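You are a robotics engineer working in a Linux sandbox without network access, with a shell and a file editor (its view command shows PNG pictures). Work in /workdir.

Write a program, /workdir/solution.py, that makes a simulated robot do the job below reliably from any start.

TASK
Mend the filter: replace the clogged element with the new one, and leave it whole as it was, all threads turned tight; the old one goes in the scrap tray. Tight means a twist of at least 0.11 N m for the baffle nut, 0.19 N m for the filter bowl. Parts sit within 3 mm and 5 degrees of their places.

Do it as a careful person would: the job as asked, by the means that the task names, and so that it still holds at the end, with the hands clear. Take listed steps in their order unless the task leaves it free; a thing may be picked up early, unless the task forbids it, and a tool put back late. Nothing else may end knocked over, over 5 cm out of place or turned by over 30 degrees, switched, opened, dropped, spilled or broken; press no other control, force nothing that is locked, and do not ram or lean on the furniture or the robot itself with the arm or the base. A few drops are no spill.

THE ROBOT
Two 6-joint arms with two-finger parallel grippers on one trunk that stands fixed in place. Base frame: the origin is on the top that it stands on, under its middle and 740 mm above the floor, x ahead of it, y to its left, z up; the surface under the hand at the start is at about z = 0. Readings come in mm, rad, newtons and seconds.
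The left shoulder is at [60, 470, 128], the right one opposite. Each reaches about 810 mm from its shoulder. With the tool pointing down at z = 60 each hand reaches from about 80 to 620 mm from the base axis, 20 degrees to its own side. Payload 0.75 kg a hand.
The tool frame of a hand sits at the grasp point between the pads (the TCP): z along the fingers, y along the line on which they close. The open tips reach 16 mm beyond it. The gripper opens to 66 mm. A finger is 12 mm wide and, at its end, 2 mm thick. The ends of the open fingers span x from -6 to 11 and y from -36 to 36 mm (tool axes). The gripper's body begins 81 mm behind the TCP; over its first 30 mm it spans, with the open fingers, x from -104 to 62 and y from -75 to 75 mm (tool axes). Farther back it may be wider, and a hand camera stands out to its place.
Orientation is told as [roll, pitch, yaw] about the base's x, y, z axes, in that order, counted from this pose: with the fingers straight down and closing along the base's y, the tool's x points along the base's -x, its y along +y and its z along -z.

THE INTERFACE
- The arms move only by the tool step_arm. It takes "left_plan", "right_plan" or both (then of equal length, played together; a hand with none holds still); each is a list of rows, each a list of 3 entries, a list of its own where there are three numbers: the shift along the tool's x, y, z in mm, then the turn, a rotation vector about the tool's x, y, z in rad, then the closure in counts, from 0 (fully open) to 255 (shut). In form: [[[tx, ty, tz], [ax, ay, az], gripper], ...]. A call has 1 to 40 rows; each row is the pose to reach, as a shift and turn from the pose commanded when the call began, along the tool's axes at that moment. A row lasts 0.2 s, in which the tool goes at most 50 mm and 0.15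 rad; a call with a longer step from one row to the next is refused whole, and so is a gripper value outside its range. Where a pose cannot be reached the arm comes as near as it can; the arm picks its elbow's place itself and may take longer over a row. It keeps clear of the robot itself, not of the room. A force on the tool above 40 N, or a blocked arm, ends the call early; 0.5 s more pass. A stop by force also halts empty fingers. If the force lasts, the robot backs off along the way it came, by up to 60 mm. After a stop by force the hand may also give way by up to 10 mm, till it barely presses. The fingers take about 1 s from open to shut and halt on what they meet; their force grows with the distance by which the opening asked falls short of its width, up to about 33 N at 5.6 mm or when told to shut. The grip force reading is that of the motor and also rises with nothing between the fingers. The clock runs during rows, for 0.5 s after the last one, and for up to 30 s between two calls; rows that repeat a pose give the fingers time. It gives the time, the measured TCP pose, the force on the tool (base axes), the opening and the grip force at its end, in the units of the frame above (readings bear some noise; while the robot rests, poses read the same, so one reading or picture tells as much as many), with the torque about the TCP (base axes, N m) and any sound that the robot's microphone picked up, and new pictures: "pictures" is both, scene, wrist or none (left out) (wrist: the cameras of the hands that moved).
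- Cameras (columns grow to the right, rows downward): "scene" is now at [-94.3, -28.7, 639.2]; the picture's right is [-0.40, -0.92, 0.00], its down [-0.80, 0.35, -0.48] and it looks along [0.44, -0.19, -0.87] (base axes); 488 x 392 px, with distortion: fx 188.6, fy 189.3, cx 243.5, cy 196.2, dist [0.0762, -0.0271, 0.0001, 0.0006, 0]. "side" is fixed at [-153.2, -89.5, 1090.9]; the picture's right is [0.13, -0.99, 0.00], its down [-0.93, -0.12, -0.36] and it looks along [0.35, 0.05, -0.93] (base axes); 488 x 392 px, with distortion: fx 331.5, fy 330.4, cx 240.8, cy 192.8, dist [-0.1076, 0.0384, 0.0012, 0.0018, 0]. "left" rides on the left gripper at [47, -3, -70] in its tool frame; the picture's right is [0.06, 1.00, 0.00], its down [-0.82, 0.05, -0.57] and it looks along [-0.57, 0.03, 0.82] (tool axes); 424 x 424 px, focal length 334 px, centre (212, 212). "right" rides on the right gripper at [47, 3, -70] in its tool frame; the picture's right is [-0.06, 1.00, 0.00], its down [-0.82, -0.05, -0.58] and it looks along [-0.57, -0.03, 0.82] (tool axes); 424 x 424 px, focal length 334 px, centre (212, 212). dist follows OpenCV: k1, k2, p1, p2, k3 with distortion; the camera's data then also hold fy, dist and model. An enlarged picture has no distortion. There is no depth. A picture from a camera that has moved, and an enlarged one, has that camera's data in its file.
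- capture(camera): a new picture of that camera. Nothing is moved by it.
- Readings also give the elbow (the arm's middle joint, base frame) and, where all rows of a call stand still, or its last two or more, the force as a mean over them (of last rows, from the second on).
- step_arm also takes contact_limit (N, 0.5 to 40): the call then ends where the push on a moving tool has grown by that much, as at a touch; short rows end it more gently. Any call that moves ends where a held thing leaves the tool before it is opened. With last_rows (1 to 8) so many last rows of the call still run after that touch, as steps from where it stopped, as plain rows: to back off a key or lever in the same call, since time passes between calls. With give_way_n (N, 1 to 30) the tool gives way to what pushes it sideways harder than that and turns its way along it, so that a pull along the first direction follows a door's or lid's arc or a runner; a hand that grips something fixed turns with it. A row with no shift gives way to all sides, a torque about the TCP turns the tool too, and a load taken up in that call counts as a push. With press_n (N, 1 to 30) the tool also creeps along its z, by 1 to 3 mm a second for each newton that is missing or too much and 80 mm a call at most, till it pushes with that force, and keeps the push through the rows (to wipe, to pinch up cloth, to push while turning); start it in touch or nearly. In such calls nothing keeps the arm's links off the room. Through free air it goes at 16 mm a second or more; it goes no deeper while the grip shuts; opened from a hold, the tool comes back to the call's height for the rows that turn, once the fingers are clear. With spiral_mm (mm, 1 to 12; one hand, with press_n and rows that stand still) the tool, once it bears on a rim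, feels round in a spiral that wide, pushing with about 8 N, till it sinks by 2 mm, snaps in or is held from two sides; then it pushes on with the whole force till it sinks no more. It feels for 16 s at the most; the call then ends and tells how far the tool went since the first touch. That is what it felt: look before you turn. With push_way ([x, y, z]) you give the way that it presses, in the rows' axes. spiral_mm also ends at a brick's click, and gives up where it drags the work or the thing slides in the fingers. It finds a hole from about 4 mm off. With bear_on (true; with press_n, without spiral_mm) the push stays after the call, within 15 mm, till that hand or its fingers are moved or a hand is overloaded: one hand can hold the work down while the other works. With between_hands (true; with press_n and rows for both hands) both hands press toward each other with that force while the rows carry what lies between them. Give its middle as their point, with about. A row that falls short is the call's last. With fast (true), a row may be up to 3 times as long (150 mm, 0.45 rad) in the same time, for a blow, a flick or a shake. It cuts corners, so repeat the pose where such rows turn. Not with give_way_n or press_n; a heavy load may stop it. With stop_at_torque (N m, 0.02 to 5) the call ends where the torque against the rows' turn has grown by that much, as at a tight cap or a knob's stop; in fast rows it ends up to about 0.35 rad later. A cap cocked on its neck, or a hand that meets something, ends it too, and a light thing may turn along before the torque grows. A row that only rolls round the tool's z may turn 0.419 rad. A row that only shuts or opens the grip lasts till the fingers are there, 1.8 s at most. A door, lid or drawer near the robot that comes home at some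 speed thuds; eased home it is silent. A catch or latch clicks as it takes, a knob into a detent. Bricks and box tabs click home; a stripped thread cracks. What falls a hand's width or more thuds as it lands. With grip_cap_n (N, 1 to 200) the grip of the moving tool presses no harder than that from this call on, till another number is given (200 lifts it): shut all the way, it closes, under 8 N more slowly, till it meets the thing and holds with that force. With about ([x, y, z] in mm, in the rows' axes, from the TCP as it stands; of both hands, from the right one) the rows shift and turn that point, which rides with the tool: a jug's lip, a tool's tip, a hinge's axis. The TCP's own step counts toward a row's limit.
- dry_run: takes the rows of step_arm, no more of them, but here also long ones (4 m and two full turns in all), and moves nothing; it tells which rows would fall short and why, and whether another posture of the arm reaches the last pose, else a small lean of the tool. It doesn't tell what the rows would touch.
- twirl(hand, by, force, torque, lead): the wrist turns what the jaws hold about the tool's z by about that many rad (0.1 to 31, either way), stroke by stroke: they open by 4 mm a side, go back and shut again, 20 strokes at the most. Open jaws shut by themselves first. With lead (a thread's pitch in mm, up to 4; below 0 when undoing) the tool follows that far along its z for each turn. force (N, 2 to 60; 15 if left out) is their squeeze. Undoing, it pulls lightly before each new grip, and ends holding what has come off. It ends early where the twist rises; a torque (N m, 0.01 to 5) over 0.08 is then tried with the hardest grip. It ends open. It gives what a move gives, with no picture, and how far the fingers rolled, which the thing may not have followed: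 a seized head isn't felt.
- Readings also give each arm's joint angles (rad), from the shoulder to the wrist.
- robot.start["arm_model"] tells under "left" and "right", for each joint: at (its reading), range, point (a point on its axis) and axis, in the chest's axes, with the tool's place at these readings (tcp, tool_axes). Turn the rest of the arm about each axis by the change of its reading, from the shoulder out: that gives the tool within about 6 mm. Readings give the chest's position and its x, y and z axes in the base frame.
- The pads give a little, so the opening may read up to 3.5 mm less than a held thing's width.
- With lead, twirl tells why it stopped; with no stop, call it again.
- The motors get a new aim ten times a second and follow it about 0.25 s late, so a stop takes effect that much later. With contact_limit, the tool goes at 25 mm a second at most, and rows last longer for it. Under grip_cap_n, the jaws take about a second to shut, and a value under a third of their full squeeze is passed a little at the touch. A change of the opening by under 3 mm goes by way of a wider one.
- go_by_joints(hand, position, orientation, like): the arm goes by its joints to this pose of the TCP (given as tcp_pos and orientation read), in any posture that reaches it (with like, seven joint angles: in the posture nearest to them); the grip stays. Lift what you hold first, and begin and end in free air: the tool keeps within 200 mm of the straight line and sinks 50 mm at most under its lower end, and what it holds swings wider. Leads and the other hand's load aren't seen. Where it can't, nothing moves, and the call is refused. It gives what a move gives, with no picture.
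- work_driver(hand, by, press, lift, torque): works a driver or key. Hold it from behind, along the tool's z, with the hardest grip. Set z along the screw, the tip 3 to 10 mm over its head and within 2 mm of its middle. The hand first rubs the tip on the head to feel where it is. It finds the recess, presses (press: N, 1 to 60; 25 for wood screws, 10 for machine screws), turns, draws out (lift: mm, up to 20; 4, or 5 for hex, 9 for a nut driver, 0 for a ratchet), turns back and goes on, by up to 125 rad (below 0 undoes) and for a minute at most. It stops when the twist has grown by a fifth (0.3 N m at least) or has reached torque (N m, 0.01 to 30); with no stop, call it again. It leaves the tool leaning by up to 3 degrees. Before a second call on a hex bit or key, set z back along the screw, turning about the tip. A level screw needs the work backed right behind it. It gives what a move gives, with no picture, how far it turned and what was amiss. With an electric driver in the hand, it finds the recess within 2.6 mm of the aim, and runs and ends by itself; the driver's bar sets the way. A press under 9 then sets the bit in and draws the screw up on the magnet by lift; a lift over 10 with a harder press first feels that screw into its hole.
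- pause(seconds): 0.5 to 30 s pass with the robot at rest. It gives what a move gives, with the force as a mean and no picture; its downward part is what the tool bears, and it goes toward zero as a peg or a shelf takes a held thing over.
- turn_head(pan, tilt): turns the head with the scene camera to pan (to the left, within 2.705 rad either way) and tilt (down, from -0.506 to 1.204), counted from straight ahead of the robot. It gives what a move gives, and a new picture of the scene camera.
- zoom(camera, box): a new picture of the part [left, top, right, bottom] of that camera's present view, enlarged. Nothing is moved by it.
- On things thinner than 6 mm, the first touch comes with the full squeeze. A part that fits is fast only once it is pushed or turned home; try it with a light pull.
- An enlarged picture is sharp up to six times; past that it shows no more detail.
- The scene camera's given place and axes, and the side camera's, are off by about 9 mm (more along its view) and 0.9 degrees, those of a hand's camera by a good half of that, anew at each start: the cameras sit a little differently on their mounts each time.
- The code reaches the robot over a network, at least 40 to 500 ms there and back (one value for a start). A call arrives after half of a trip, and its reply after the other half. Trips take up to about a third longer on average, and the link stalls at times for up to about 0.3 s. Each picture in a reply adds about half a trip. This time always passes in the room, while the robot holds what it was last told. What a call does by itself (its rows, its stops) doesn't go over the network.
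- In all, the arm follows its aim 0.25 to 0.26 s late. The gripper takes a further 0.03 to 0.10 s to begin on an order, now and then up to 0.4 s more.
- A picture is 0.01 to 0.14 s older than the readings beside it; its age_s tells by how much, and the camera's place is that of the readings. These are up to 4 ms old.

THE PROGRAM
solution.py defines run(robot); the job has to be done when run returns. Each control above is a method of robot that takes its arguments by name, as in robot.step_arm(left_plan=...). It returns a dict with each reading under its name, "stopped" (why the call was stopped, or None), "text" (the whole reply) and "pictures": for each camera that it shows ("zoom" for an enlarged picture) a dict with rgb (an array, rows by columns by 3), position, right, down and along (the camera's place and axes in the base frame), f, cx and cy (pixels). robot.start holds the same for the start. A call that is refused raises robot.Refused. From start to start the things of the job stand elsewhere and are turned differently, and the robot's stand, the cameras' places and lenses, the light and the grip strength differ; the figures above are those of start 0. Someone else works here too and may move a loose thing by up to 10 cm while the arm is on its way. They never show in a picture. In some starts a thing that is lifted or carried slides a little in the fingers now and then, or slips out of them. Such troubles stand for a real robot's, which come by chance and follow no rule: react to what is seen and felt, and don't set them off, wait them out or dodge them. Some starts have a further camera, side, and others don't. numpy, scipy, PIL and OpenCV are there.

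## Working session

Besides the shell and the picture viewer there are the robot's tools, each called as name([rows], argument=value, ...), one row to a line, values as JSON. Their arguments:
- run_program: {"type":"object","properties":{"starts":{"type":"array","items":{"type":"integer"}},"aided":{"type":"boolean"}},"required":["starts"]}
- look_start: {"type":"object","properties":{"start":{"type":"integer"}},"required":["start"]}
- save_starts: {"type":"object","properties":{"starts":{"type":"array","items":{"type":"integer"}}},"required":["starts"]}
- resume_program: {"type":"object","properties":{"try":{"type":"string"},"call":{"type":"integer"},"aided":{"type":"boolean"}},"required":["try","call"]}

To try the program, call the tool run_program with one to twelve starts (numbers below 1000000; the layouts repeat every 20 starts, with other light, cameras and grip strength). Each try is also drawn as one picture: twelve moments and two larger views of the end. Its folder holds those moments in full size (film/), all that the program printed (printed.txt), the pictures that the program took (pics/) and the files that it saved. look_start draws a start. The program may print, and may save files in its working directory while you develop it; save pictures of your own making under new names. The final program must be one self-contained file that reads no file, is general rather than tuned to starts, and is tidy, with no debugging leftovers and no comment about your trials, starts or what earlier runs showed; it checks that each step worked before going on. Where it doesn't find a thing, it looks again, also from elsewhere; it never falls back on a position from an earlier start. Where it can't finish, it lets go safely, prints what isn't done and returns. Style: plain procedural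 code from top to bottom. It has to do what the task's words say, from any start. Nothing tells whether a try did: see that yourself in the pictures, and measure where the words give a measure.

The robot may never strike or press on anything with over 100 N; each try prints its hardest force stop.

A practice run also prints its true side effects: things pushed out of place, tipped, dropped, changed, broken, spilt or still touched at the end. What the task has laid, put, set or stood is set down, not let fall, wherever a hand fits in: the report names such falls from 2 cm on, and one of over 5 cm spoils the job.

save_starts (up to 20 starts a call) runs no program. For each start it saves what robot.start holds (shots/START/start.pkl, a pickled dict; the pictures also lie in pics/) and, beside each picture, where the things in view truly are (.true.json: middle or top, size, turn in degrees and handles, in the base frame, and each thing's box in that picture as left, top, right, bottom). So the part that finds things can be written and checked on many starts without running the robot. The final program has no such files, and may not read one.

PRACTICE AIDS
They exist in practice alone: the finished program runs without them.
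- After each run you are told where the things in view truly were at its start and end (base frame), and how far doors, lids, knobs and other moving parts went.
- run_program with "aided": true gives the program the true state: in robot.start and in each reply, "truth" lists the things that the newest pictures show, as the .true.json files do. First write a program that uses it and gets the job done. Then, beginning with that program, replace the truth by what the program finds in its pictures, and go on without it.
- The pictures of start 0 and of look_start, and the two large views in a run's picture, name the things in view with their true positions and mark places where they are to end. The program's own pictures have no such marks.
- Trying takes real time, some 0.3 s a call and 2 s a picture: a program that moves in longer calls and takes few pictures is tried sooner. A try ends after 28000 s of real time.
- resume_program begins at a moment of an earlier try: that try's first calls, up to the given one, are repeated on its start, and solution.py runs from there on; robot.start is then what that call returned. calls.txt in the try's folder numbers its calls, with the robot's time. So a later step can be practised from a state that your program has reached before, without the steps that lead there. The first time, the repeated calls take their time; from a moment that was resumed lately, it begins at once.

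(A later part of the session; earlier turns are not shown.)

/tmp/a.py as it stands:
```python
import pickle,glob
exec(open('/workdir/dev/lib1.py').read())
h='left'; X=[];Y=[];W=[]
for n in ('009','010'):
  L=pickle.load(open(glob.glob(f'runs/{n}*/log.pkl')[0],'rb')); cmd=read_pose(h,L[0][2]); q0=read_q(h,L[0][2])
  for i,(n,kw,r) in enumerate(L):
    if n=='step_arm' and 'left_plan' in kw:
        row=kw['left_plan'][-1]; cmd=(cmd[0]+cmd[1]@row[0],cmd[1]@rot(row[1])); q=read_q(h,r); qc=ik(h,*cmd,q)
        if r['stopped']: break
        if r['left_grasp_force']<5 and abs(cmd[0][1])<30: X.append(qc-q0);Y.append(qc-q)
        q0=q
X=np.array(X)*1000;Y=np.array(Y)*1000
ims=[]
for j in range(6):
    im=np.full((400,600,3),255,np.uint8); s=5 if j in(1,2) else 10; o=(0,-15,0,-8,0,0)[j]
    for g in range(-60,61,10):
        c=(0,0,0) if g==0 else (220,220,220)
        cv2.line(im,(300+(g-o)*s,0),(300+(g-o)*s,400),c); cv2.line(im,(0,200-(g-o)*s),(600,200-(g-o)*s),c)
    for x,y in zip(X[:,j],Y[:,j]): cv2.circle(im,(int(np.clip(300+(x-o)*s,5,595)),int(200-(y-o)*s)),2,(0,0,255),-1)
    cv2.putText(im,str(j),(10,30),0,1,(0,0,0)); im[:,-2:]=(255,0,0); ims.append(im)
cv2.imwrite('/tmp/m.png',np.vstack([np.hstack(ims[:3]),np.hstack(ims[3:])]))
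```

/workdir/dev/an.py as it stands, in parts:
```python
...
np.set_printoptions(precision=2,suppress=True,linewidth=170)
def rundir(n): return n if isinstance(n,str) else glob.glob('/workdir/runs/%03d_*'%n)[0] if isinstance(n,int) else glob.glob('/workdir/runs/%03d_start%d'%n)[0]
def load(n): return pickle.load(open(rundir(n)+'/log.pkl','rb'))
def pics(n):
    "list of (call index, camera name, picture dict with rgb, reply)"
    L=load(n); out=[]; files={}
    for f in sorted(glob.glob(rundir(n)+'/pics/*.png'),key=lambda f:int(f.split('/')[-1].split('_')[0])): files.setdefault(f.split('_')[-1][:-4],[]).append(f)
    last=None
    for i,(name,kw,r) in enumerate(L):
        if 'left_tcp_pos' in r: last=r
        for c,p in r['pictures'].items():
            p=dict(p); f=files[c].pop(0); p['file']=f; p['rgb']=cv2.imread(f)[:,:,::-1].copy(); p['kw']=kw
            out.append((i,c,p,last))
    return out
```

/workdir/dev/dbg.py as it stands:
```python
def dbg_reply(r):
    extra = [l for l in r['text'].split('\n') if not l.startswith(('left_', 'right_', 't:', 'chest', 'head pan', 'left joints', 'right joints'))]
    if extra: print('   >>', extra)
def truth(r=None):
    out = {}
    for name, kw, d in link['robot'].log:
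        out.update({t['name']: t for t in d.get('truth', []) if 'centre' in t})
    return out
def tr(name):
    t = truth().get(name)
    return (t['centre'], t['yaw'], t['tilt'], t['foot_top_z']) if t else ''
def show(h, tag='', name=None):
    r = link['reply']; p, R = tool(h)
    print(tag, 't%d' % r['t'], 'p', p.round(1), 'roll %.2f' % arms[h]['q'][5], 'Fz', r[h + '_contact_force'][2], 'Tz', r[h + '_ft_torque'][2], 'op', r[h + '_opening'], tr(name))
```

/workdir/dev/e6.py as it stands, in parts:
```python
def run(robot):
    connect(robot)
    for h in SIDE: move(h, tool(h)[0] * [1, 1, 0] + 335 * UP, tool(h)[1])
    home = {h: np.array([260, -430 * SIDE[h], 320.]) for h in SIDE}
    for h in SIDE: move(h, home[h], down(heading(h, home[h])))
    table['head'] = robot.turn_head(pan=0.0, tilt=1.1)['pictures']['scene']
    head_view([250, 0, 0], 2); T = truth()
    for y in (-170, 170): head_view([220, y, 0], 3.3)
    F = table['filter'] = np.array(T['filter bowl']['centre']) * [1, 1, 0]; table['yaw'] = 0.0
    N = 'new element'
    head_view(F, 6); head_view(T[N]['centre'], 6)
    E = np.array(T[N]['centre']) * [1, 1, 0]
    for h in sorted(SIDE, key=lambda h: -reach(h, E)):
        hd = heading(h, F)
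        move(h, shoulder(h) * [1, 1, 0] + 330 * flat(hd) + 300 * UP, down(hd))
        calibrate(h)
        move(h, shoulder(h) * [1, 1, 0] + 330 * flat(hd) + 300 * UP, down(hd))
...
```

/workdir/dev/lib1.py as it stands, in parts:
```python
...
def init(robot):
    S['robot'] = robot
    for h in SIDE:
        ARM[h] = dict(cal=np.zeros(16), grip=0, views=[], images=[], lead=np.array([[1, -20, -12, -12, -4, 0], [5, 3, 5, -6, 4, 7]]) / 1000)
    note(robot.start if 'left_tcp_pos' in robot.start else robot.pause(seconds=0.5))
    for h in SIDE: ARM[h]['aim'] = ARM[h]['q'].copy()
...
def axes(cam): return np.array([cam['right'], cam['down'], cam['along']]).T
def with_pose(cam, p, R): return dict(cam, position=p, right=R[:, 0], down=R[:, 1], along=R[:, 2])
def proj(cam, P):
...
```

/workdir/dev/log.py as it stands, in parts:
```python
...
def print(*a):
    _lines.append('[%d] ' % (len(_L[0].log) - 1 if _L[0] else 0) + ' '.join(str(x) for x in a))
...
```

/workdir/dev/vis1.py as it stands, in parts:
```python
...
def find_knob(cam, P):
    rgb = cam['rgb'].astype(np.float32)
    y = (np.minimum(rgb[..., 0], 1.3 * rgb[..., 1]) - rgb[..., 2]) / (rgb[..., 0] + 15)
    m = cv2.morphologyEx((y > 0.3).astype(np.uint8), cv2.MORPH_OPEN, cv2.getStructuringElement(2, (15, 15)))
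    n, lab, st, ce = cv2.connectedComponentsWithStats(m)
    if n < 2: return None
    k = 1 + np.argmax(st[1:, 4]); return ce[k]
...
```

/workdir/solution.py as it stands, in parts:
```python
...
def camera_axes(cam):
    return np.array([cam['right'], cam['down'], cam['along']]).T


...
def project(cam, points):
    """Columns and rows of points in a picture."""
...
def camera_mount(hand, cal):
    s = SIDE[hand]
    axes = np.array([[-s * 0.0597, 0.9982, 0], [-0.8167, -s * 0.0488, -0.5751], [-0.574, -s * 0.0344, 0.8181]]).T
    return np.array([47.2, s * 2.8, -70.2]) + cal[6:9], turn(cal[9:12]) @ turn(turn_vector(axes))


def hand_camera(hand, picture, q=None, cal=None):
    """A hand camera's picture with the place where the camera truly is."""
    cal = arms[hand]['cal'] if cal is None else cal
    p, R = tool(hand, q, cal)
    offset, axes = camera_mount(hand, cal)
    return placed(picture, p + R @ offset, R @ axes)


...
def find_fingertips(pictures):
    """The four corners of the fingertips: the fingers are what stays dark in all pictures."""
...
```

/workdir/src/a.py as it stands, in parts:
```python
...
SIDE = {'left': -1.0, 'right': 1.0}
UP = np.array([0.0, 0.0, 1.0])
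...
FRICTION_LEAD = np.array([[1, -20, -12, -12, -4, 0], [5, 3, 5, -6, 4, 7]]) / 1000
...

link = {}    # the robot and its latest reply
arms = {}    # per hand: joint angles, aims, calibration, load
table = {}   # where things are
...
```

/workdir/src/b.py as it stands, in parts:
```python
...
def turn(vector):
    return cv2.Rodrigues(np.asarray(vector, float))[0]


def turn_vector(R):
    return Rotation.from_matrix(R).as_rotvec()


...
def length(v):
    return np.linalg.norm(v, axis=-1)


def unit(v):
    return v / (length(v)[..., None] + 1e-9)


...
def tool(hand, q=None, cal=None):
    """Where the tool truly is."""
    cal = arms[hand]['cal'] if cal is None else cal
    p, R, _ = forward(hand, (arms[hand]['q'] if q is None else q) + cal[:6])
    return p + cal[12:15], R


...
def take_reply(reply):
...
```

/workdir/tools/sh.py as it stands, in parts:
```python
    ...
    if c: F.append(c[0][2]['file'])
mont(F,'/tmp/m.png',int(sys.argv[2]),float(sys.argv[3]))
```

```bash
cd /workdir && cat > dev/off.py <<'E'
import pickle,glob,json,sys,os,time
for f in sorted(glob.glob('/workdir/src/*.py')): exec(compile(''.join(l if '# DBG' not in l else '\n' for l in open(f)),f,'exec'))
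np.set_printoptions(precision=2,suppress=True,linewidth=170)
def rundir(n): return n if isinstance(n,str) else glob.glob('/workdir/runs/%03d_*'%n)[0] if isinstance(n,int) else glob.glob('/workdir/runs/%03d_start%d'%n)[0]
def rundirs(*ns): return [d for n in ns for d in sorted(glob.glob('/workdir/runs/%03d_*'%n),key=lambda d:int(d.split('start')[1].split('_')[0]))]
def logof(n): return pickle.load(open(rundir(n)+'/log.pkl','rb'))
class Lazy(dict):
    pass
def pics(n,only=None):
    L=logof(n); out=[]; files={}
    for f in sorted(glob.glob(rundir(n)+'/pics/*.png'),key=lambda f:int(f.split('/')[-1].split('_')[0])): files.setdefault(f.split('_')[-1][:-4],[]).append(f)
    last=None;T={}
    for i,(name,kw,r) in enumerate(L):
        if 'left_tcp_pos' in r: last=r
        T=dict(T,**{t['name']:t for t in r.get('truth',[]) if 'centre' in t})
        for c,p in r['pictures'].items():
            p=dict(p); f=files[c].pop(0); p['file']=f; p['kw']=kw; p['T']=T
            if only is None or only(i,c): p['rgb']=cv2.imread(f)[:,:,::-1].copy(); out.append((i,c,p,last))
    return out
def notes(n,tag): return [(i,kw) for i,(_,_,r) in enumerate(logof(n)) for t,kw in r.get('notes',[]) if t==tag]
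def setup(n=None):
    for h in SIDE: arms[h]=dict(cal=np.zeros(16),views=[],load=None,lead=FRICTION_LEAD.copy(),grip=0)
    if n is not None:
        st=logof(n)[0][2]; take_reply(st)
        for h in SIDE:
            c=st['pictures'][h]; p,R=tool(h); arms[h]['mount']=(R.T@(c['position']-p),turn(turn_vector(R.T@camera_axes(c))))
        for i,k in notes(n,'cal'): arms[k.get('hand',k.get('h'))]['cal']=k['cal']
def sheet(tiles,cols,out='/tmp/m.png'):
    h=max(t.shape[0] for t in tiles);w=max(t.shape[1] for t in tiles)
    M=np.zeros((h*((len(tiles)+cols-1)//cols),w*cols,3),np.uint8)
    for k,t in enumerate(tiles):
        t=np.clip(t,0,255).astype(np.uint8); t=t if t.ndim==3 else t[...,None]
        M[k//cols*h:k//cols*h+t.shape[0],k%cols*w:k%cols*w+t.shape[1]]=t
    cv2.imwrite(out,M[:,:,::-1])
def label(im,s): im=np.ascontiguousarray(np.clip(im,0,255).astype(np.uint8)); cv2.putText(im,str(s),(2,12),0,0.42,(255,255,0),1); return im
E
cat > /tmp/c.py <<'E'
exec(open('/workdir/dev/off.py').read())
for d in rundirs(12,13):
    setup(d); st=logof(d)[0][2]; sc=st['pictures']['scene']
    print(d[-8:],[(arms[h]['mount'][0].round(1),(turn_vector(arms[h]['mount'][1]@camera_mount(h,np.zeros(16))[1].T)*1000).round(0),st['pictures'][h]['f']) for h in SIDE],round(sc['f']),np.round(sc['position']),st['chest position'])
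E
python3 /tmp/c.py | sed 's/array//g; s/  */ /g'; grep "cal \|MOVED\|LOST\|>>" runs/013*/out.txt | sed 's/  */ /g; s/runs.013_//; s/.out.txt//' | cut -c1-70
```

```text
2_start0 [(([ 46.7, -2.8, -70.2]), ([-1., 0., -0.]), 333.7), (([ 47.9, 2.1, -70.5]), ([-0., -1., 1.]), 333.7)] 189 [-94. -29. 639.] [0.1, -0.1, 127.9]
2_start1 [(([ 47.3, -3.2, -70.3]), ([-0., -1., -1.]), 333.7), (([ 48.2, 3.3, -70.5]), ([ 1., -0., -0.]), 333.7)] 206 [-96. -14. 634.] [-0.0, -0.0, 128.1]
2_start2 [(([ 45.6, -3. , -67.7]), ([ 2., 1., -2.]), 333.7), (([ 47.9, 2.4, -70.5]), ([ 1., 1., -1.]), 333.7)] 220 [-86. -15. 643.] [-0.1, 0.1, 128.1]
2_start3 [(([ 46.3, -2.4, -68.5]), ([-0., 2., -0.]), 333.7), (([ 47.8, 3. , -69.6]), ([ 0., -0., 1.]), 333.7)] 233 [-92. -16. 638.] [-0.1, 0.1, 127.8]
2_start4 [(([ 47. , -2.6, -70.5]), ([-1., 0., 2.]), 333.7), (([ 46.3, 2.3, -70.6]), ([0., 0., 1.]), 333.7)] 193 [-89. 6. 638.] [0.2, 0.0, 127.9]
2_start5 [(([ 47.2, -2.5, -70.5]), ([-0., 0., -0.]), 333.7), (([ 46.2, 2.3, -70.5]), ([-1., -1., -1.]), 333.7)] 205 [-94. -3. 634.] [-0.0, 0.1, 128.0]
2_start6 [(([ 47.3, -3.2, -70.1]), ([-0., -2., 1.]), 333.7), (([ 47.9, 3.1, -70.4]), ([-1., -1., 1.]), 333.7)] 184 [-77. -11. 653.] [-0.0, -0.1, 127.8]
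2_start7 [(([ 47.9, -3.1, -70.3]), ([-1., -2., -0.]), 333.7), (([ 47.3, 3.6, -70.7]), ([-2., -0., -0.]), 333.7)] 202 [-87. -10. 642.] [-0.1, -0.0, 127.9]
2_start8 [(([ 47. , -2.6, -70.4]), ([ 1., -0., 0.]), 333.7), (([ 46.8, 2.5, -70.4]), ([ 1., -1., 0.]), 333.7)] 219 [-99. 14. 632.] [-0.1, -0.0, 127.9]
2_start9 [(([ 47. , -2.5, -70.3]), ([1., 1., 0.]), 333.7), (([ 47.2, 1.7, -70.6]), ([ 0., 0., -2.]), 333.7)] 226 [-84. -41. 657.] [0.0, -0.1, 128.1]
_start10 [(([ 47.4, -2.9, -70.3]), ([1., 1., 1.]), 333.7), (([ 49.1, 3.6, -69.4]), ([ 2., 2., -0.]), 333.7)] 189 [-92. -12. 637.] [0.3, 0.3, 128.2]
_start11 [(([ 47.1, -2.2, -70.1]), ([-1., -1., 1.]), 333.7), (([ 46.9, 2.6, -70.2]), ([-2., -2., -1.]), 333.7)] 216 [-102. -20. 631.] [-0.0, -0.0, 128.0]
_start12 [(([ 47.9, -2.9, -70.3]), ([ 1., -1., 1.]), 333.7), (([ 46.5, 3.4, -70.5]), ([ 2., -1., 1.]), 333.7)] 188 [-104. -22. 630.] [-0.1, 0.0, 128.1]
_start13 [(([ 47.4, -3. , -69.9]), ([-2., -1., 0.]), 333.7), (([ 48. , 3.5, -70.4]), ([-1., -0., -0.]), 333.7)] 220 [-103. -20. 630.] [0.0, 0.0, 128.1]
_start14 [(([ 47.6, -3.3, -70. ]), ([-1., 1., 3.]), 333.7), (([ 48.3, 3.1, -70.5]), ([-0., 2., 2.]), 333.7)] 196 [-83. -15. 644.] [-0.1, 0.0, 128.0]
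_start15 [(([ 46.3, -2.9, -69.1]), ([-2., -0., 0.]), 333.7), (([ 47.6, 2. , -70.7]), ([-2., 0., 0.]), 333.7)] 186 [-88. -12. 641.] [0.0, 0.1, 128.2]
_start16 [(([ 47.7, -2.8, -70.2]), ([-0., 1., -1.]), 333.7), (([ 46.2, 3.4, -70.5]), ([ 1., 2., -1.]), 333.7)] 218 [-88. 14. 641.] [-0.1, -0.2, 128.1]
_start17 [(([ 47.1, -2.6, -70.3]), ([-1., 1., -1.]), 333.7), (([ 47.2, 2.1, -70.4]), ([-0., 0., 1.]), 333.7)] 188 [-94. -3. 634.] [-0.0, -0.0, 128.1]
_start18 [(([ 46.7, -2.6, -70.2]), ([ 1., 1., -0.]), 333.7), (([ 46.9, 2.1, -70.6]), ([-1., 1., 0.]), 333.7)] 205 [-100. 6. 630.] [-0.0, -0.1, 128.1]
_start19 [(([ 47.7, -3. , -70.1]), ([-1., -1., 1.]), 333.7), (([ 47.3, 3.8, -70.1]), ([-1., -2., 1.]), 333.7)] 194 [-100. 7. 630.] [-0.2, 0.0, 128.0]
start10:[26] cal left [3, 3, 5, 4, 5, 3, 3] 0.62 [ 6.66 -1.18 2.25 -16
start10:[43] cal right [3, 4, 4, 3, 3, 4, 3] 0.61 [ 1.24 0.16 6.04 -45
start10:[54] MOVED2 [ 98. -11. 0.] [ 88. -73. 0.]
start11:[3] >> ['right hand out of reach, approached as far as the arm
start11:[26] cal right [4, 4, 4, 3, 3, 5, 3] 1.28 [ -0.97 9.79 -2.13 -
start11:[43] cal left [3, 3, 5, 4, 5, 3, 3] 0.83 [ 1.26 -10.68 10.94 -
start12:[3] >> ['right hand out of reach, approached as far as the arm
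start12:[26] cal right [3, 4, 4, 3, 3, 4, 3] 0.78 [ -6.37 -7.99 -1.35 
start12:[43] cal left [4, 3, 5, 4, 5, 3, 3] 0.59 [ 1.13 -2.44 -4.3 15.
start13:[26] cal right [4, 5, 3, 4, 4, 5, 3] 0.68 [ 11.92 4.14 0.42 -6
start13:[43] cal left [4, 3, 5, 4, 4, 4, 3] 0.92 [ 16.13 -4.82 -3.82 -
start14:[3] >> ['right hand out of reach, approached as far as the arm
start14:[26] cal right [3, 4, 4, 3, 3, 5, 3] 0.68 [-15.06 -1.21 -8.37 
start14:[43] cal left [3, 3, 5, 4, 5, 3, 3] 0.78 [ -5.72 -2.56 6.19 18
start15:[26] cal left [3, 3, 5, 3, 5, 3, 3] 0.86 [ 13.86 -2.1 -6.51 -4
start15:[43] cal right [3, 5, 4, 3, 4, 4, 2] 0.75 [ -6.9 6.84 -8.48 -1
start16:[26] cal right [3, 4, 4, 3, 4, 4, 2] 0.69 [-23.26 2.71 -7.4 84
start16:[43] cal left [3, 3, 5, 3, 5, 4, 4] 0.67 [-7.02 3.53 -2.75 63.
start17:[26] cal right [3, 4, 4, 3, 3, 5, 3] 0.6 [-7.53 -2.47 -2.02 46
start17:[43] cal left [3, 3, 5, 4, 5, 3, 3] 0.77 [ 11.05 6.28 -5.12 -3
start18:[26] cal right [3, 4, 4, 3, 4, 3, 2] 0.64 [ 0.56 3.3 -2.88 -17
start18:[43] cal left [3, 3, 5, 3, 5, 3, 3] 0.72 [ -3.72 -3.61 0.09 -6
start19:[26] cal right [4, 5, 3, 4, 3, 5, 5] 0.72 [-16.37 -6.93 -7.01 
start19:[43] cal left [4, 4, 5, 4, 5, 3, 3] 0.57 [ 11.3 0.72 -13.1 -79
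```

```bash
cd /workdir
grep -h ">>" runs/013*/out.txt | cut -c1-200; cat > /tmp/c.py <<'E'
exec(open('/workdir/dev/off.py').read())
print(logof((12,0))[89][2]['stopped'], logof((12,0))[127][2]['stopped'], np.round(np.array([r[0]+r[1] for r in logof((12,0))[128][1]['right_plan']]),2))
tiles=[]
for s in (2,7):
    P=[p for i,c,p,r in pics((12,s),lambda i,c:c=='right' and 10<i<=26)]
    for p in P[1:]:
        im=p['rgb'].copy(); k=find_knob(p)
        if k is not None: cv2.circle(im,tuple(int(v) for v in k),4,(0,255,0),-1)
        tiles.append(cv2.resize(im,(280,280)))
    im=np.max([p['rgb'] for p in P],0)
    for k in find_fingertips(P): cv2.circle(im,tuple(int(v) for v in k),3,(0,255,0),-1)
    tiles.append(cv2.resize(im,(280,280)))
sheet(tiles,7)
E
python3 /tmp/c.py
```

```text
[3]    >> ['right hand out of reach, approached as far as the arm can: row 2 (row 2: joint 5 at its end (1 is at the shoulder); short by 5.0 mm and 0.0 rad)']
[3]    >> ['right hand out of reach, approached as far as the arm can: row 2 (row 2: joint 5 at its end (1 is at the shoulder); short by 4.0 mm and 0.0 rad)']
[3]    >> ['right hand out of reach, approached as far as the arm can: row 2 (row 2: joint 5 at its end (1 is at the shoulder); short by 4.0 mm and 0.0 rad)']
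None None [[  3.45  -6.14 -53.36   0.    -0.03  -0.01]
 [  2.33 -12.86 -68.49   0.    -0.03   0.  ]
 [  2.33 -12.86 -68.49   0.    -0.03   0.  ]]
```

View /tmp/m.png

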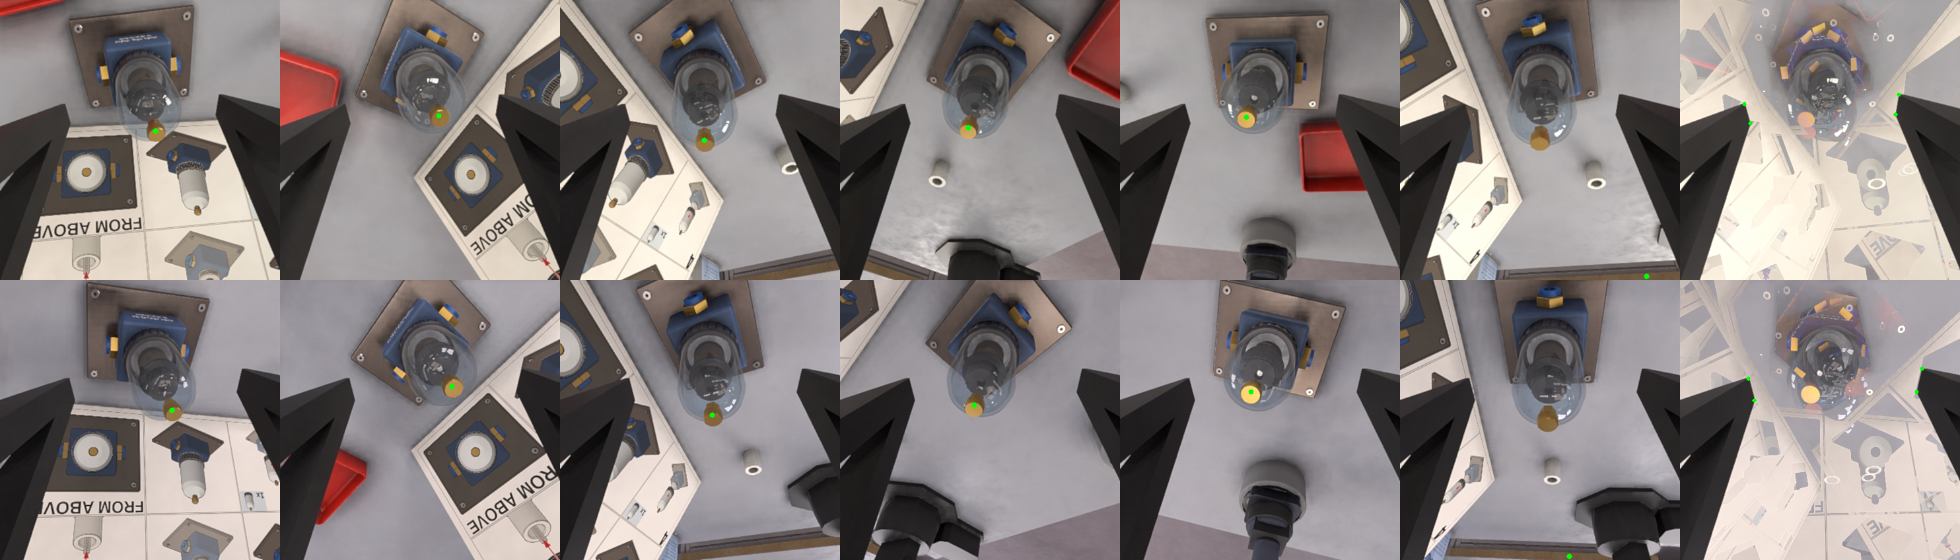

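```bash
cd /workdir && cat > /tmp/c.py <<'E'
exec(open('/workdir/dev/off.py').read())
def grads(cam):
    g=cv2.GaussianBlur(np.log(cam['rgb'].astype(np.float32)+20),(0,0),0.8)
    return cv2.Sobel(g,-1,1,0)/8,cv2.Sobel(g,-1,0,1)/8
def hough(cam,base,rs,zs):
    gx,gy=grads(cam); th=np.arange(72)*np.pi/36; out=np.zeros((len(zs),len(rs)))
    e=np.stack([np.cos(th),np.sin(th),0*th],-1); t=np.cross(UP,e)
    for k,z in enumerate(zs):
        P=base+rs[:,None,None]*e+z*UP; uv=project(cam,P); d=project(cam,P+0.1*t)-uv; d/=np.hypot(*d); uv=uv.astype(np.float32)
        a=cv2.remap(gx,uv[0],uv[1],1)*d[1][...,None]-cv2.remap(gy,uv[0],uv[1],1)*d[0][...,None]
        b=cv2.remap(gx,uv[0],uv[1],1)*d[0][...,None]+cv2.remap(gy,uv[0],uv[1],1)*d[1][...,None]
        out[k]=np.sqrt(np.clip(length(a)-3*length(b),0,None)).mean(1)
    return out
def tile(H,rs,zs):
    H=np.clip(H-np.median(H),0,None); im=cv2.resize((255*H/H.max())[::-1],None,fx=4,fy=4,interpolation=cv2.INTER_CUBIC)
    from scipy.ndimage import maximum_filter
    pk=np.argwhere((H==maximum_filter(H,7))); pk=pk[np.argsort(-H[tuple(pk.T)])][:9]
    print([(round(rs[j],1),round(zs[i],1),round(H[i,j],2)) for i,j in pk].__str__().replace('np.float64',''))
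    return im
tiles=[]
A=B=0; rs=np.arange(15,33,.2); zs=np.arange(-5,25,.2); r2=np.arange(1,12,.2); z2=np.arange(75,102,.2)
for s in (0,1,4,5,6,9):
    setup((12,s))
    for i,c,p,r in pics((12,s),lambda i,c:c in SIDE and 10<i<=43):
        take_reply(r); cam=hand_camera(c,p); F=np.array(p['T']['filter bowl']['centre'])*[1,1,0]
        A=A+hough(cam,F+48*UP,rs,zs); B=B+hough(cam,F+48*UP,r2,z2)
tiles+=[tile(A/84,rs,zs),tile(B/84,r2,z2)]
setup(9); F=np.array([164.,0,0])
for calls,z0,rs,zs in ((range(103,124),94,np.arange(1,22,.2),np.arange(-5,24,.2)),(range(229,241),58,np.arange(1,22,.2),np.arange(-5,42,.2)),((259,260),0,np.arange(1,26,.2),np.arange(45,112,.2))):
    A=0;n=0
    for i,c,p,r in pics(9,lambda i,c:c=='left' and i in calls):
        take_reply(r); A=A+hough(hand_camera(c,p),F+z0*UP,rs,zs);n+=1
    tiles.append(tile(A/n,rs,zs))
sheet(tiles,5)
E
python3 /tmp/c.py
```

```text
[((26.0), (18.8), (0.14)), ((20.2), (10.0), (0.11)), ((22.4), (17.6), (0.1)), ((15.0), (13.2), (0.09)), ((28.6), (1.6), (0.08)), ((23.0), (14.0), (0.05)), ((22.0), (1.8), (0.04)), ((22.0), (0.6), (0.04)), ((21.0), (4.6), (0.04))]
[((5.4), (97.0), (0.23)), ((6.0), (91.2), (0.06)), ((4.2), (83.4), (0.06)), ((1.0), (87.2), (0.02)), ((1.8), (89.8), (0.02)), ((11.8), (90.4), (0.02)), ((5.2), (78.8), (0.0)), ((6.6), (76.2), (0.0)), ((11.4), (101.6), (0.0))]
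[((3.4), (16.6), (0.36)), ((11.4), (16.8), (0.28)), ((17.8), (0.4), (0.2)), ((16.4), (9.6), (0.1)), ((7.0), (23.0), (0.09)), ((1.4), (12.4), (0.06)), ((13.2), (5.2), (0.06)), ((12.6), (3.6), (0.06)), ((11.4), (3.0), (0.05))]
[((8.6), (34.8), (0.31)), ((13.8), (35.2), (0.25)), ((21.6), (-1.8), (0.24)), ((21.8), (-5.0), (0.23)), ((10.8), (38.6), (0.19)), ((20.8), (1.4), (0.18)), ((14.0), (-0.2), (0.16)), ((14.2), (0.8), (0.16)), ((1.0), (26.0), (0.12))]
[((7.2), (57.8), (0.39)), ((21.4), (57.0), (0.34)), ((20.6), (58.4), (0.3)), ((7.6), (64.8), (0.27)), ((2.8), (66.0), (0.25)), ((23.2), (53.6), (0.24)), ((21.4), (48.4), (0.23)), ((3.2), (57.6), (0.14)), ((1.0), (103.2), (0.13))]
```

View /tmp/m.png

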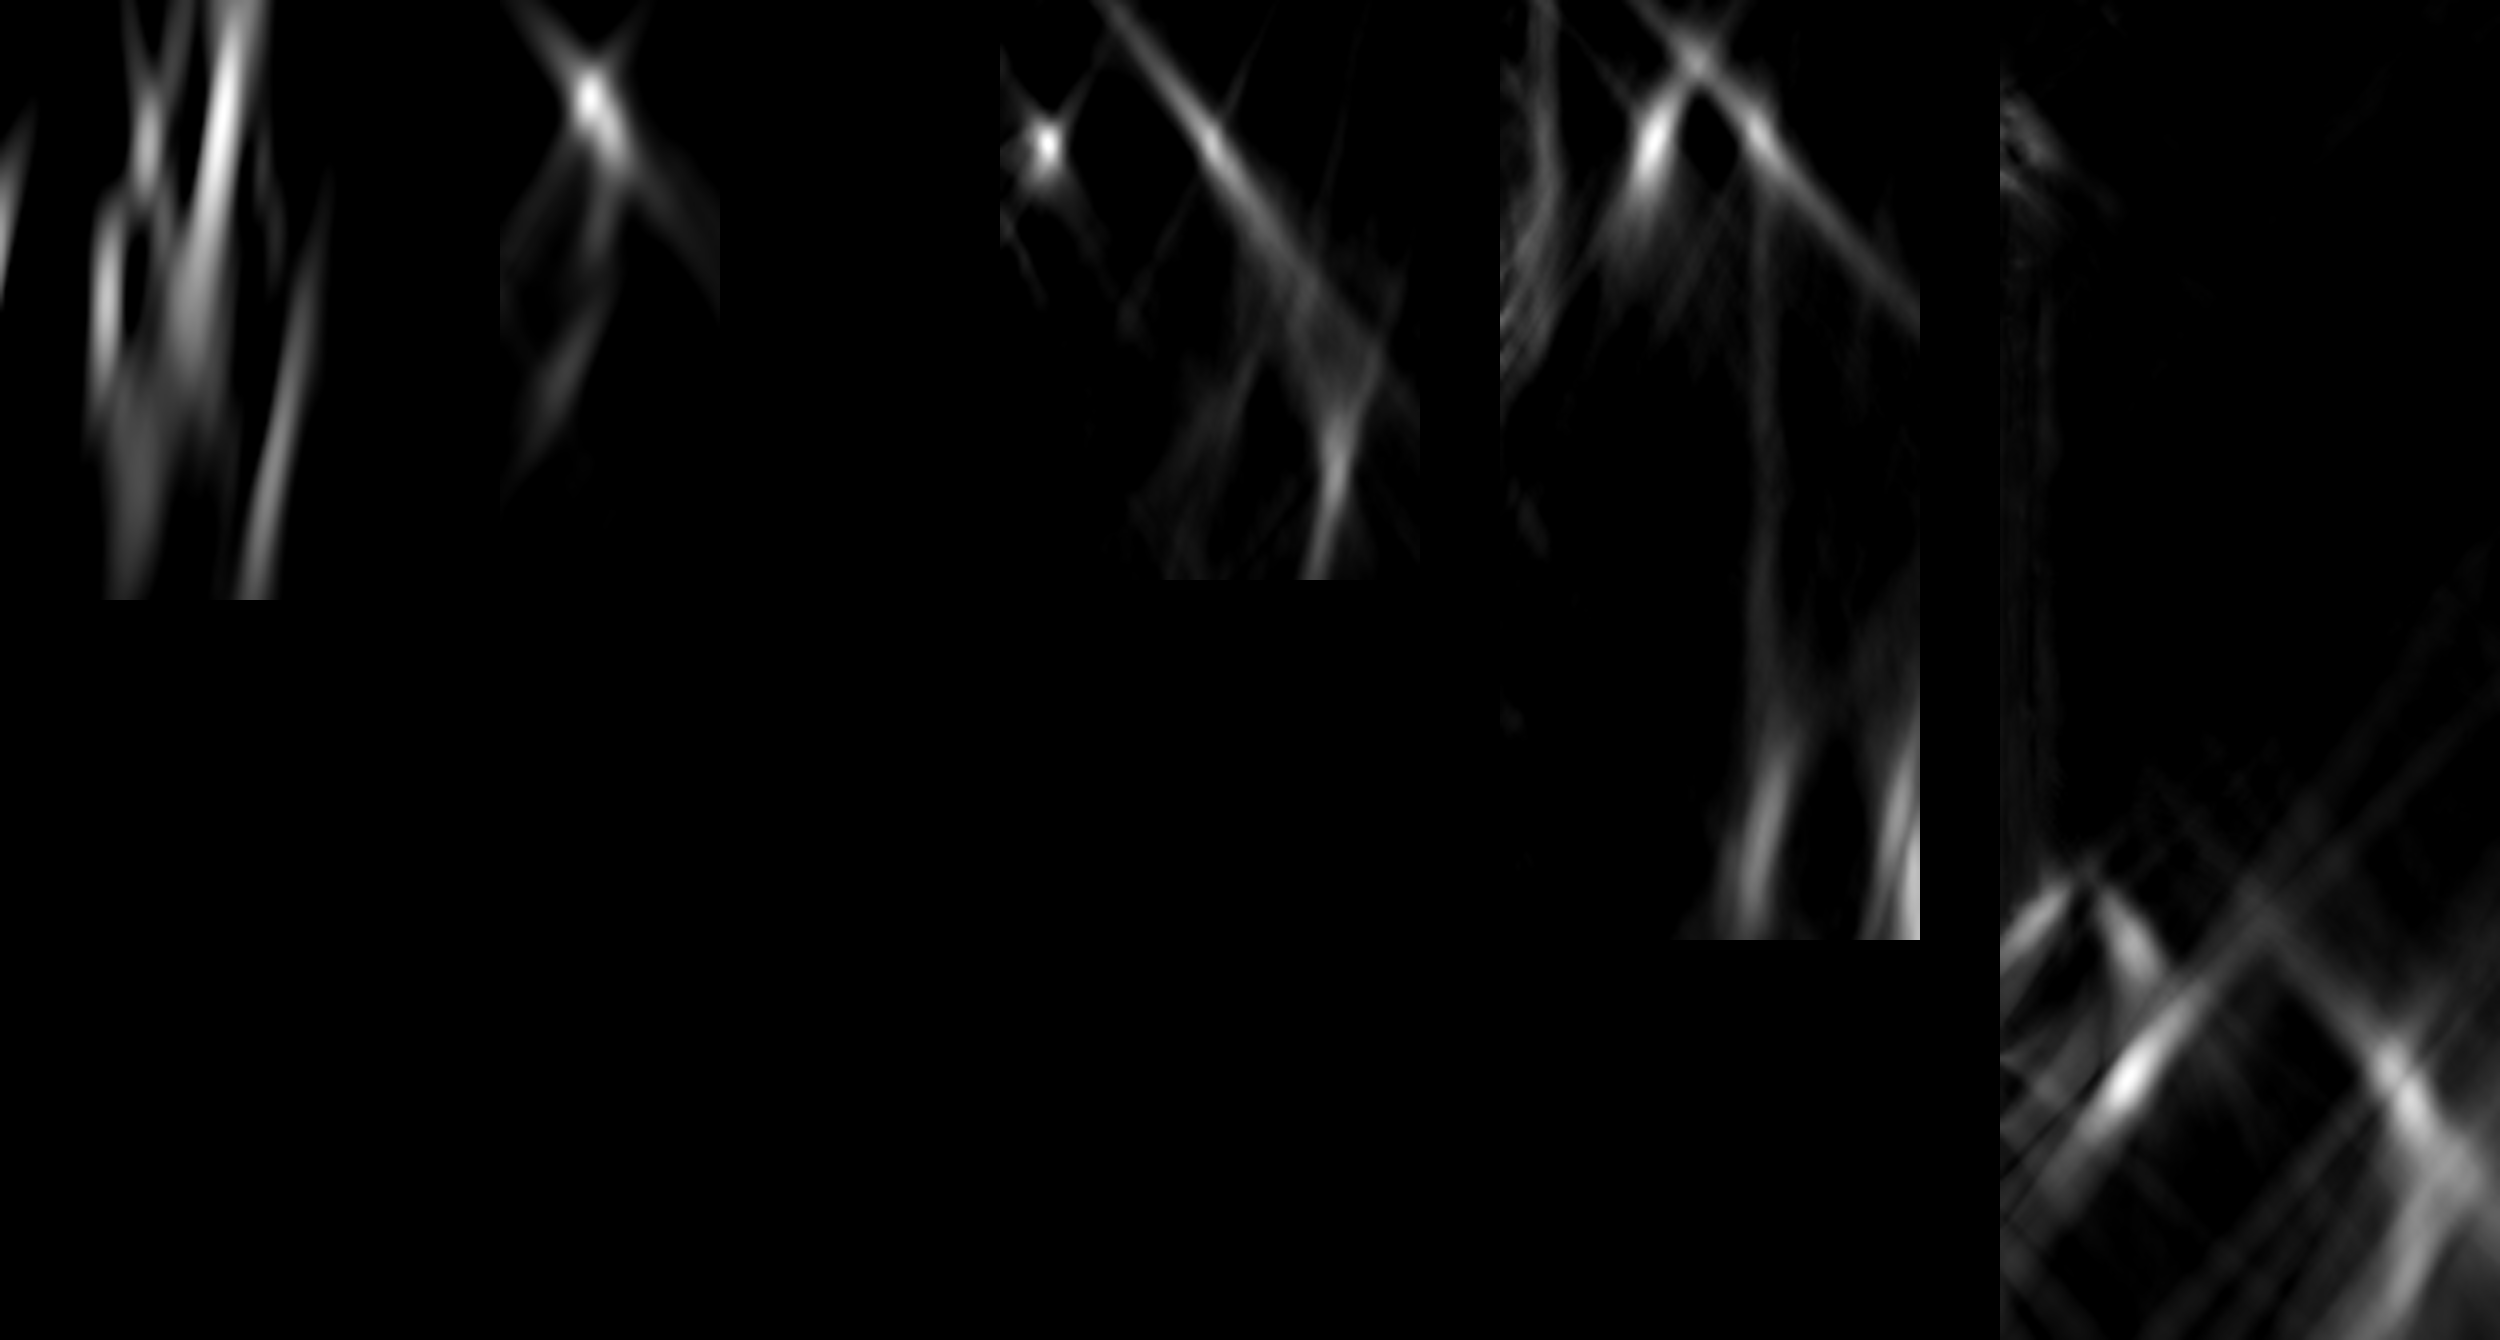

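```bash
cd /workdir && python3 - <<'E'
s=open('src/a.py').read()
s=s.replace('''
link = {} ''','''# A part's opaque pieces are tubes: inner radius, outer radius, from and to which height over its foot.
PARTS = {
    'filter bowl': dict(tubes=[(22.3, 28.2, 0, 18), (0, 5.7, 90.5, 96.8)], height=97, radius=28, width=50, grip=56),
    'baffle nut': dict(tubes=[(3.4, 11.7, 1, 16.8), (11, 17.6, 0, 1.2)], height=17, radius=18, width=25, grip=21),
    'clogged element': dict(tubes=[(8.6, 14, 0, 35.7)], height=36, radius=14, width=28, grip=27),
    'new element': dict(tubes=[(8.6, 14, 0, 35.7)], height=36, radius=14, width=28, grip=27),
}
BOWL, NUT, OLD, NEW = PARTS

link = {} ''')
open('src/a.py','w').write(s)
E
cat > src/d.py <<'E'
# ---------------------------------------------------------------- finding parts by their outlines

def edge_maps(cam):
    """How clear an edge each pixel lies on (0 to 1), for twelve directions of the edge."""
    if 'edges' not in cam:
        image = cv2.GaussianBlur(np.log(cam['rgb'].astype(np.float32) + 30), (0, 0), 1.0)
        du, dv = cv2.Sobel(image, -1, 1, 0) / 8, cv2.Sobel(image, -1, 0, 1) / 8
        maps = []
        for c, s, _ in map(flat, np.arange(12) * np.pi / 12):
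            across = np.maximum(length(dv * c - du * s) - 1.5 * length(du * c + dv * s), 0)
            maps.append(across / (across + 0.04))
        cam['edges'] = np.float32(maps)
    return cam['edges']


def outline(cam, part, foot, axis):
    """Points on the edges of a part that the camera sees, and the direction of the edge at each (0 to 11)."""
    tubes = PARTS[part]['tubes']
    side = unit(np.cross(axis, cam['position'] - foot))
    front = np.cross(side, axis)
    points, tangents = [], []
    for inner, outer, low, high in tubes:
        for radius, z in ((r, z) for r in (inner, outer) if r for z in (low, high)):
            angles = np.linspace(0, 2 * np.pi, int(24 + 2 * radius), endpoint=False)[:, None]
            out = np.cos(angles) * front + np.sin(angles) * side
            points.append(foot + z * axis + radius * out)
            tangents.append(np.cross(axis, out))
        graze = np.arccos(min(1, outer / max((cam['position'] - foot) @ front, 1)))
        seen_length = (high - low) * length(np.cross(axis, unit(cam['position'] - foot)))
        heights = np.linspace(low, high, int(seen_length / 1.5))[:, None]
        for angle in (-graze, graze):
            points.append(foot + heights * axis + outer * (np.cos(angle) * front + np.sin(angle) * side))
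            tangents.append(axis + 0 * heights)
    points, tangents = np.vstack(points), np.vstack(tangents)
    rays = points - foot + np.arange(0, 60, 0.5)[:, None, None] * unit(cam['position'] - points)
    z, r = rays @ axis, length(np.cross(rays, axis))
    hidden = np.any([(r > a + 0.05) & (r < b - 0.05) & (z > c - 0.01) & (z < d + 0.01) for a, b, c, d in tubes], (0, 1))
    points, tangents = points[~hidden], tangents[~hidden]
    du, dv = project(cam, points + 0.1 * tangents) - project(cam, points)
    return points, np.round(np.arctan2(dv, du) * 12 / np.pi) % 12


def fit_part(cam, part, foot, axis, freedoms):
    """Fit a part's outline near a guess; gives the match (0 to 1), the foot and the axis.

    Each freedom is the farthest shift (3 numbers) and turn about the grip (3 numbers) to try either way.
    """
    maps, freedoms = edge_maps(cam), np.array(freedoms, float)
    pixel = length(foot - cam['position']) / cam['f']
    spans = (length(freedoms[:, :3]) + 0.6 * PARTS[part]['height'] * length(freedoms[:, 3:])) / pixel
    freedoms = freedoms / spans[:, None]
    for stride in (1.5, 0.6, 0.25, 0.1):
        points, directions = outline(cam, part, foot, axis)
        counts = np.ceil(spans / stride) if stride > 1 else [4] * len(spans)
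        grid = np.meshgrid(*[np.arange(-n, n + 1) * stride for n in counts])
        twists = np.stack(grid, -1).reshape(-1, len(spans)) @ freedoms
        pivot = foot + PARTS[part]['grip'] * axis
        scores = []
        for some in np.array_split(twists, len(twists) // 2000 + 1):
            turns = Rotation.from_rotvec(-some[:, 3:]).as_matrix()
            u, v = project(cam, (points - pivot) @ turns + (pivot + some[:, None, :3]))
            scores.append(map_coordinates(maps, [directions + 0 * u, v, u], order=int(stride < 1)).mean(1))
        scores = np.concatenate(scores)
        best = twists[scores.argmax()]
        axis = turn(best[3:]) @ axis
        foot = pivot + best[:3] - PARTS[part]['grip'] * axis
    return scores.max(), foot, axis


E
cat >> dev/off.py <<'E'
def draw(cam,part,foot,axis,s='',size=200,g=0.7):
    pts,_=outline(cam,part,foot,axis); uv=project(cam,pts).T; c=(uv.max(0)+uv.min(0))/2; w=np.ptp(uv,axis=0).max()*1.35; k=size/w
    M=np.array([[k,0,size/2-k*c[0]],[0,k,size/2-k*c[1]]]); im=cv2.warpAffine((255*(cam['rgb']/255.)**g).astype(np.uint8),M,(size,size),flags=cv2.INTER_CUBIC)
    for p in np.round(uv*k+M[:,2]).astype(int): im[p[1],p[0]]=(0,255,0)
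    return label(im,s)
def tfoot(t): return np.array([*t['centre'][:2],t['foot_top_z'][0]],float)
E
cat > /tmp/c.py <<'E'
exec(open('/workdir/dev/off.py').read())
tiles=[];E1=[];E2=[]
for d in rundirs(12,13):
    setup(d); n=0
    for i,c,p,r in pics(d,lambda i,c:c in SIDE and 44<i<80):
        take_reply(r); cam=hand_camera(c,p); tf=tfoot(p['T'][NEW]); P,R=tool(c); t0=time.time()
        if r[c+'_opening']>35:
            sc,f,a=fit_part(cam,NEW,tf+[5,-6,0],UP,np.eye(6)[:2]*20); E1.append([P[2],sc,*(f-tf)[:2],time.time()-t0])
        else:
            n+=1
            if n not in(1,3): continue
            sc,f,a=fit_part(cam,NEW,P-30*UP,UP,[[*R[:,0]*5,0,0,0],[*R[:,2]*9,0,0,0],[0,0,0,*R[:,1]*0.15]])
            sc,f,a=fit_part(cam,NEW,f,a,np.vstack([np.eye(6)[:3]*.5,[0,0,0,*R[:,1]*0.02]]))
            E2.append([P[2],sc,*(f+18*a-p['T'][NEW]['centre']),np.degrees(np.arccos(a[2])),time.time()-t0])
        tiles.append(draw(cam,NEW,f,a,'%s z%d %.2f'%(d.split('start')[1],P[2],sc),130))
sheet(tiles,14)
E1=np.array(E1);E2=np.array(E2)
for lo,hi in((150,300),(90,150),(0,90)): e=E1[(E1[:,0]>lo)&(E1[:,0]<hi)]; print(e.mean(0),e.std(0),e.min(0),e.max(0))
print(E2.round(1))
E
python3 /tmp/c.py
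```

```text
[191.4    0.78  -0.02  -0.39   0.12] [1.4  0.02 0.82 1.04 0.02] [188.17   0.71  -1.17  -2.85   0.11] [193.84   0.8    2.45   1.27   0.17]
[110.84   0.75   0.27   0.28   0.12] [0.86 0.03 1.16 1.13 0.01] [109.39   0.67  -1.23  -1.8    0.11] [111.9    0.78   3.05   2.42   0.15]
[65.27  0.65  0.38  1.06  0.14] [0.48 0.14 1.71 3.12 0.01] [64.26  0.01 -1.78 -2.27  0.13] [66.2   0.73  5.91 14.54  0.19]
[[ 27.1   0.5   2.5  -0.2  -3.    1.5   0.4]
 [130.4   0.7   1.3  -1.1  -1.9   1.1   0.4]
 [ 26.6   0.6  -0.2   0.8  -1.7   1.    0.4]
 [133.4   0.6  -0.2   1.3  -0.    1.2   0.4]
 [ 27.1   0.6   1.1  -1.1  -2.1   1.7   0.4]
 [133.6   0.6   0.5   0.1  -1.    0.6   0.4]
 [ 26.7   0.6   0.2   2.7  -0.6   0.4   0.4]
 [130.    0.6   0.3   2.2  -1.1   0.8   0.4]
 [ 28.2   0.6   0.1   1.   -2.1   1.2   0.4]
 [129.    0.6  -1.    1.3  -0.3   0.4   0.4]
 [ 28.1   0.6   1.2  -0.5  -1.7   1.6   0.4]
 [134.6   0.6   0.3   0.3  -0.9   0.6   0.4]
 [ 25.9   0.5  -0.7   3.3  -2.    1.1   0.4]
 [129.5   0.6  -0.8   2.4   0.1   1.    0.4]
 [ 27.9   0.6   0.7  -0.1  -0.5   0.7   0.4]
 [131.5   0.7   0.1   0.3  -0.9   0.4   0.4]
 [ 27.9   0.6   1.6  -0.7  -0.9   0.1   0.4]
 [129.5   0.7   0.7  -0.8  -1.3   0.5   0.4]
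 [ 27.    0.6  -0.4  -0.3  -0.3   0.2   0.4]
 [133.    0.6  -0.7  -0.1  -1.2   1.2   0.4]
 [ 27.7   0.5  -1.5  -1.5   0.1   0.5   0.4]
 [133.6   0.6  -1.2  -1.9  -0.3   0.4   0.5]
 [ 27.2   0.5   2.3  -0.8  -0.5   0.    0.4]
 [133.7   0.6   2.9  -1.   -0.3   0.8   0.4]]
```

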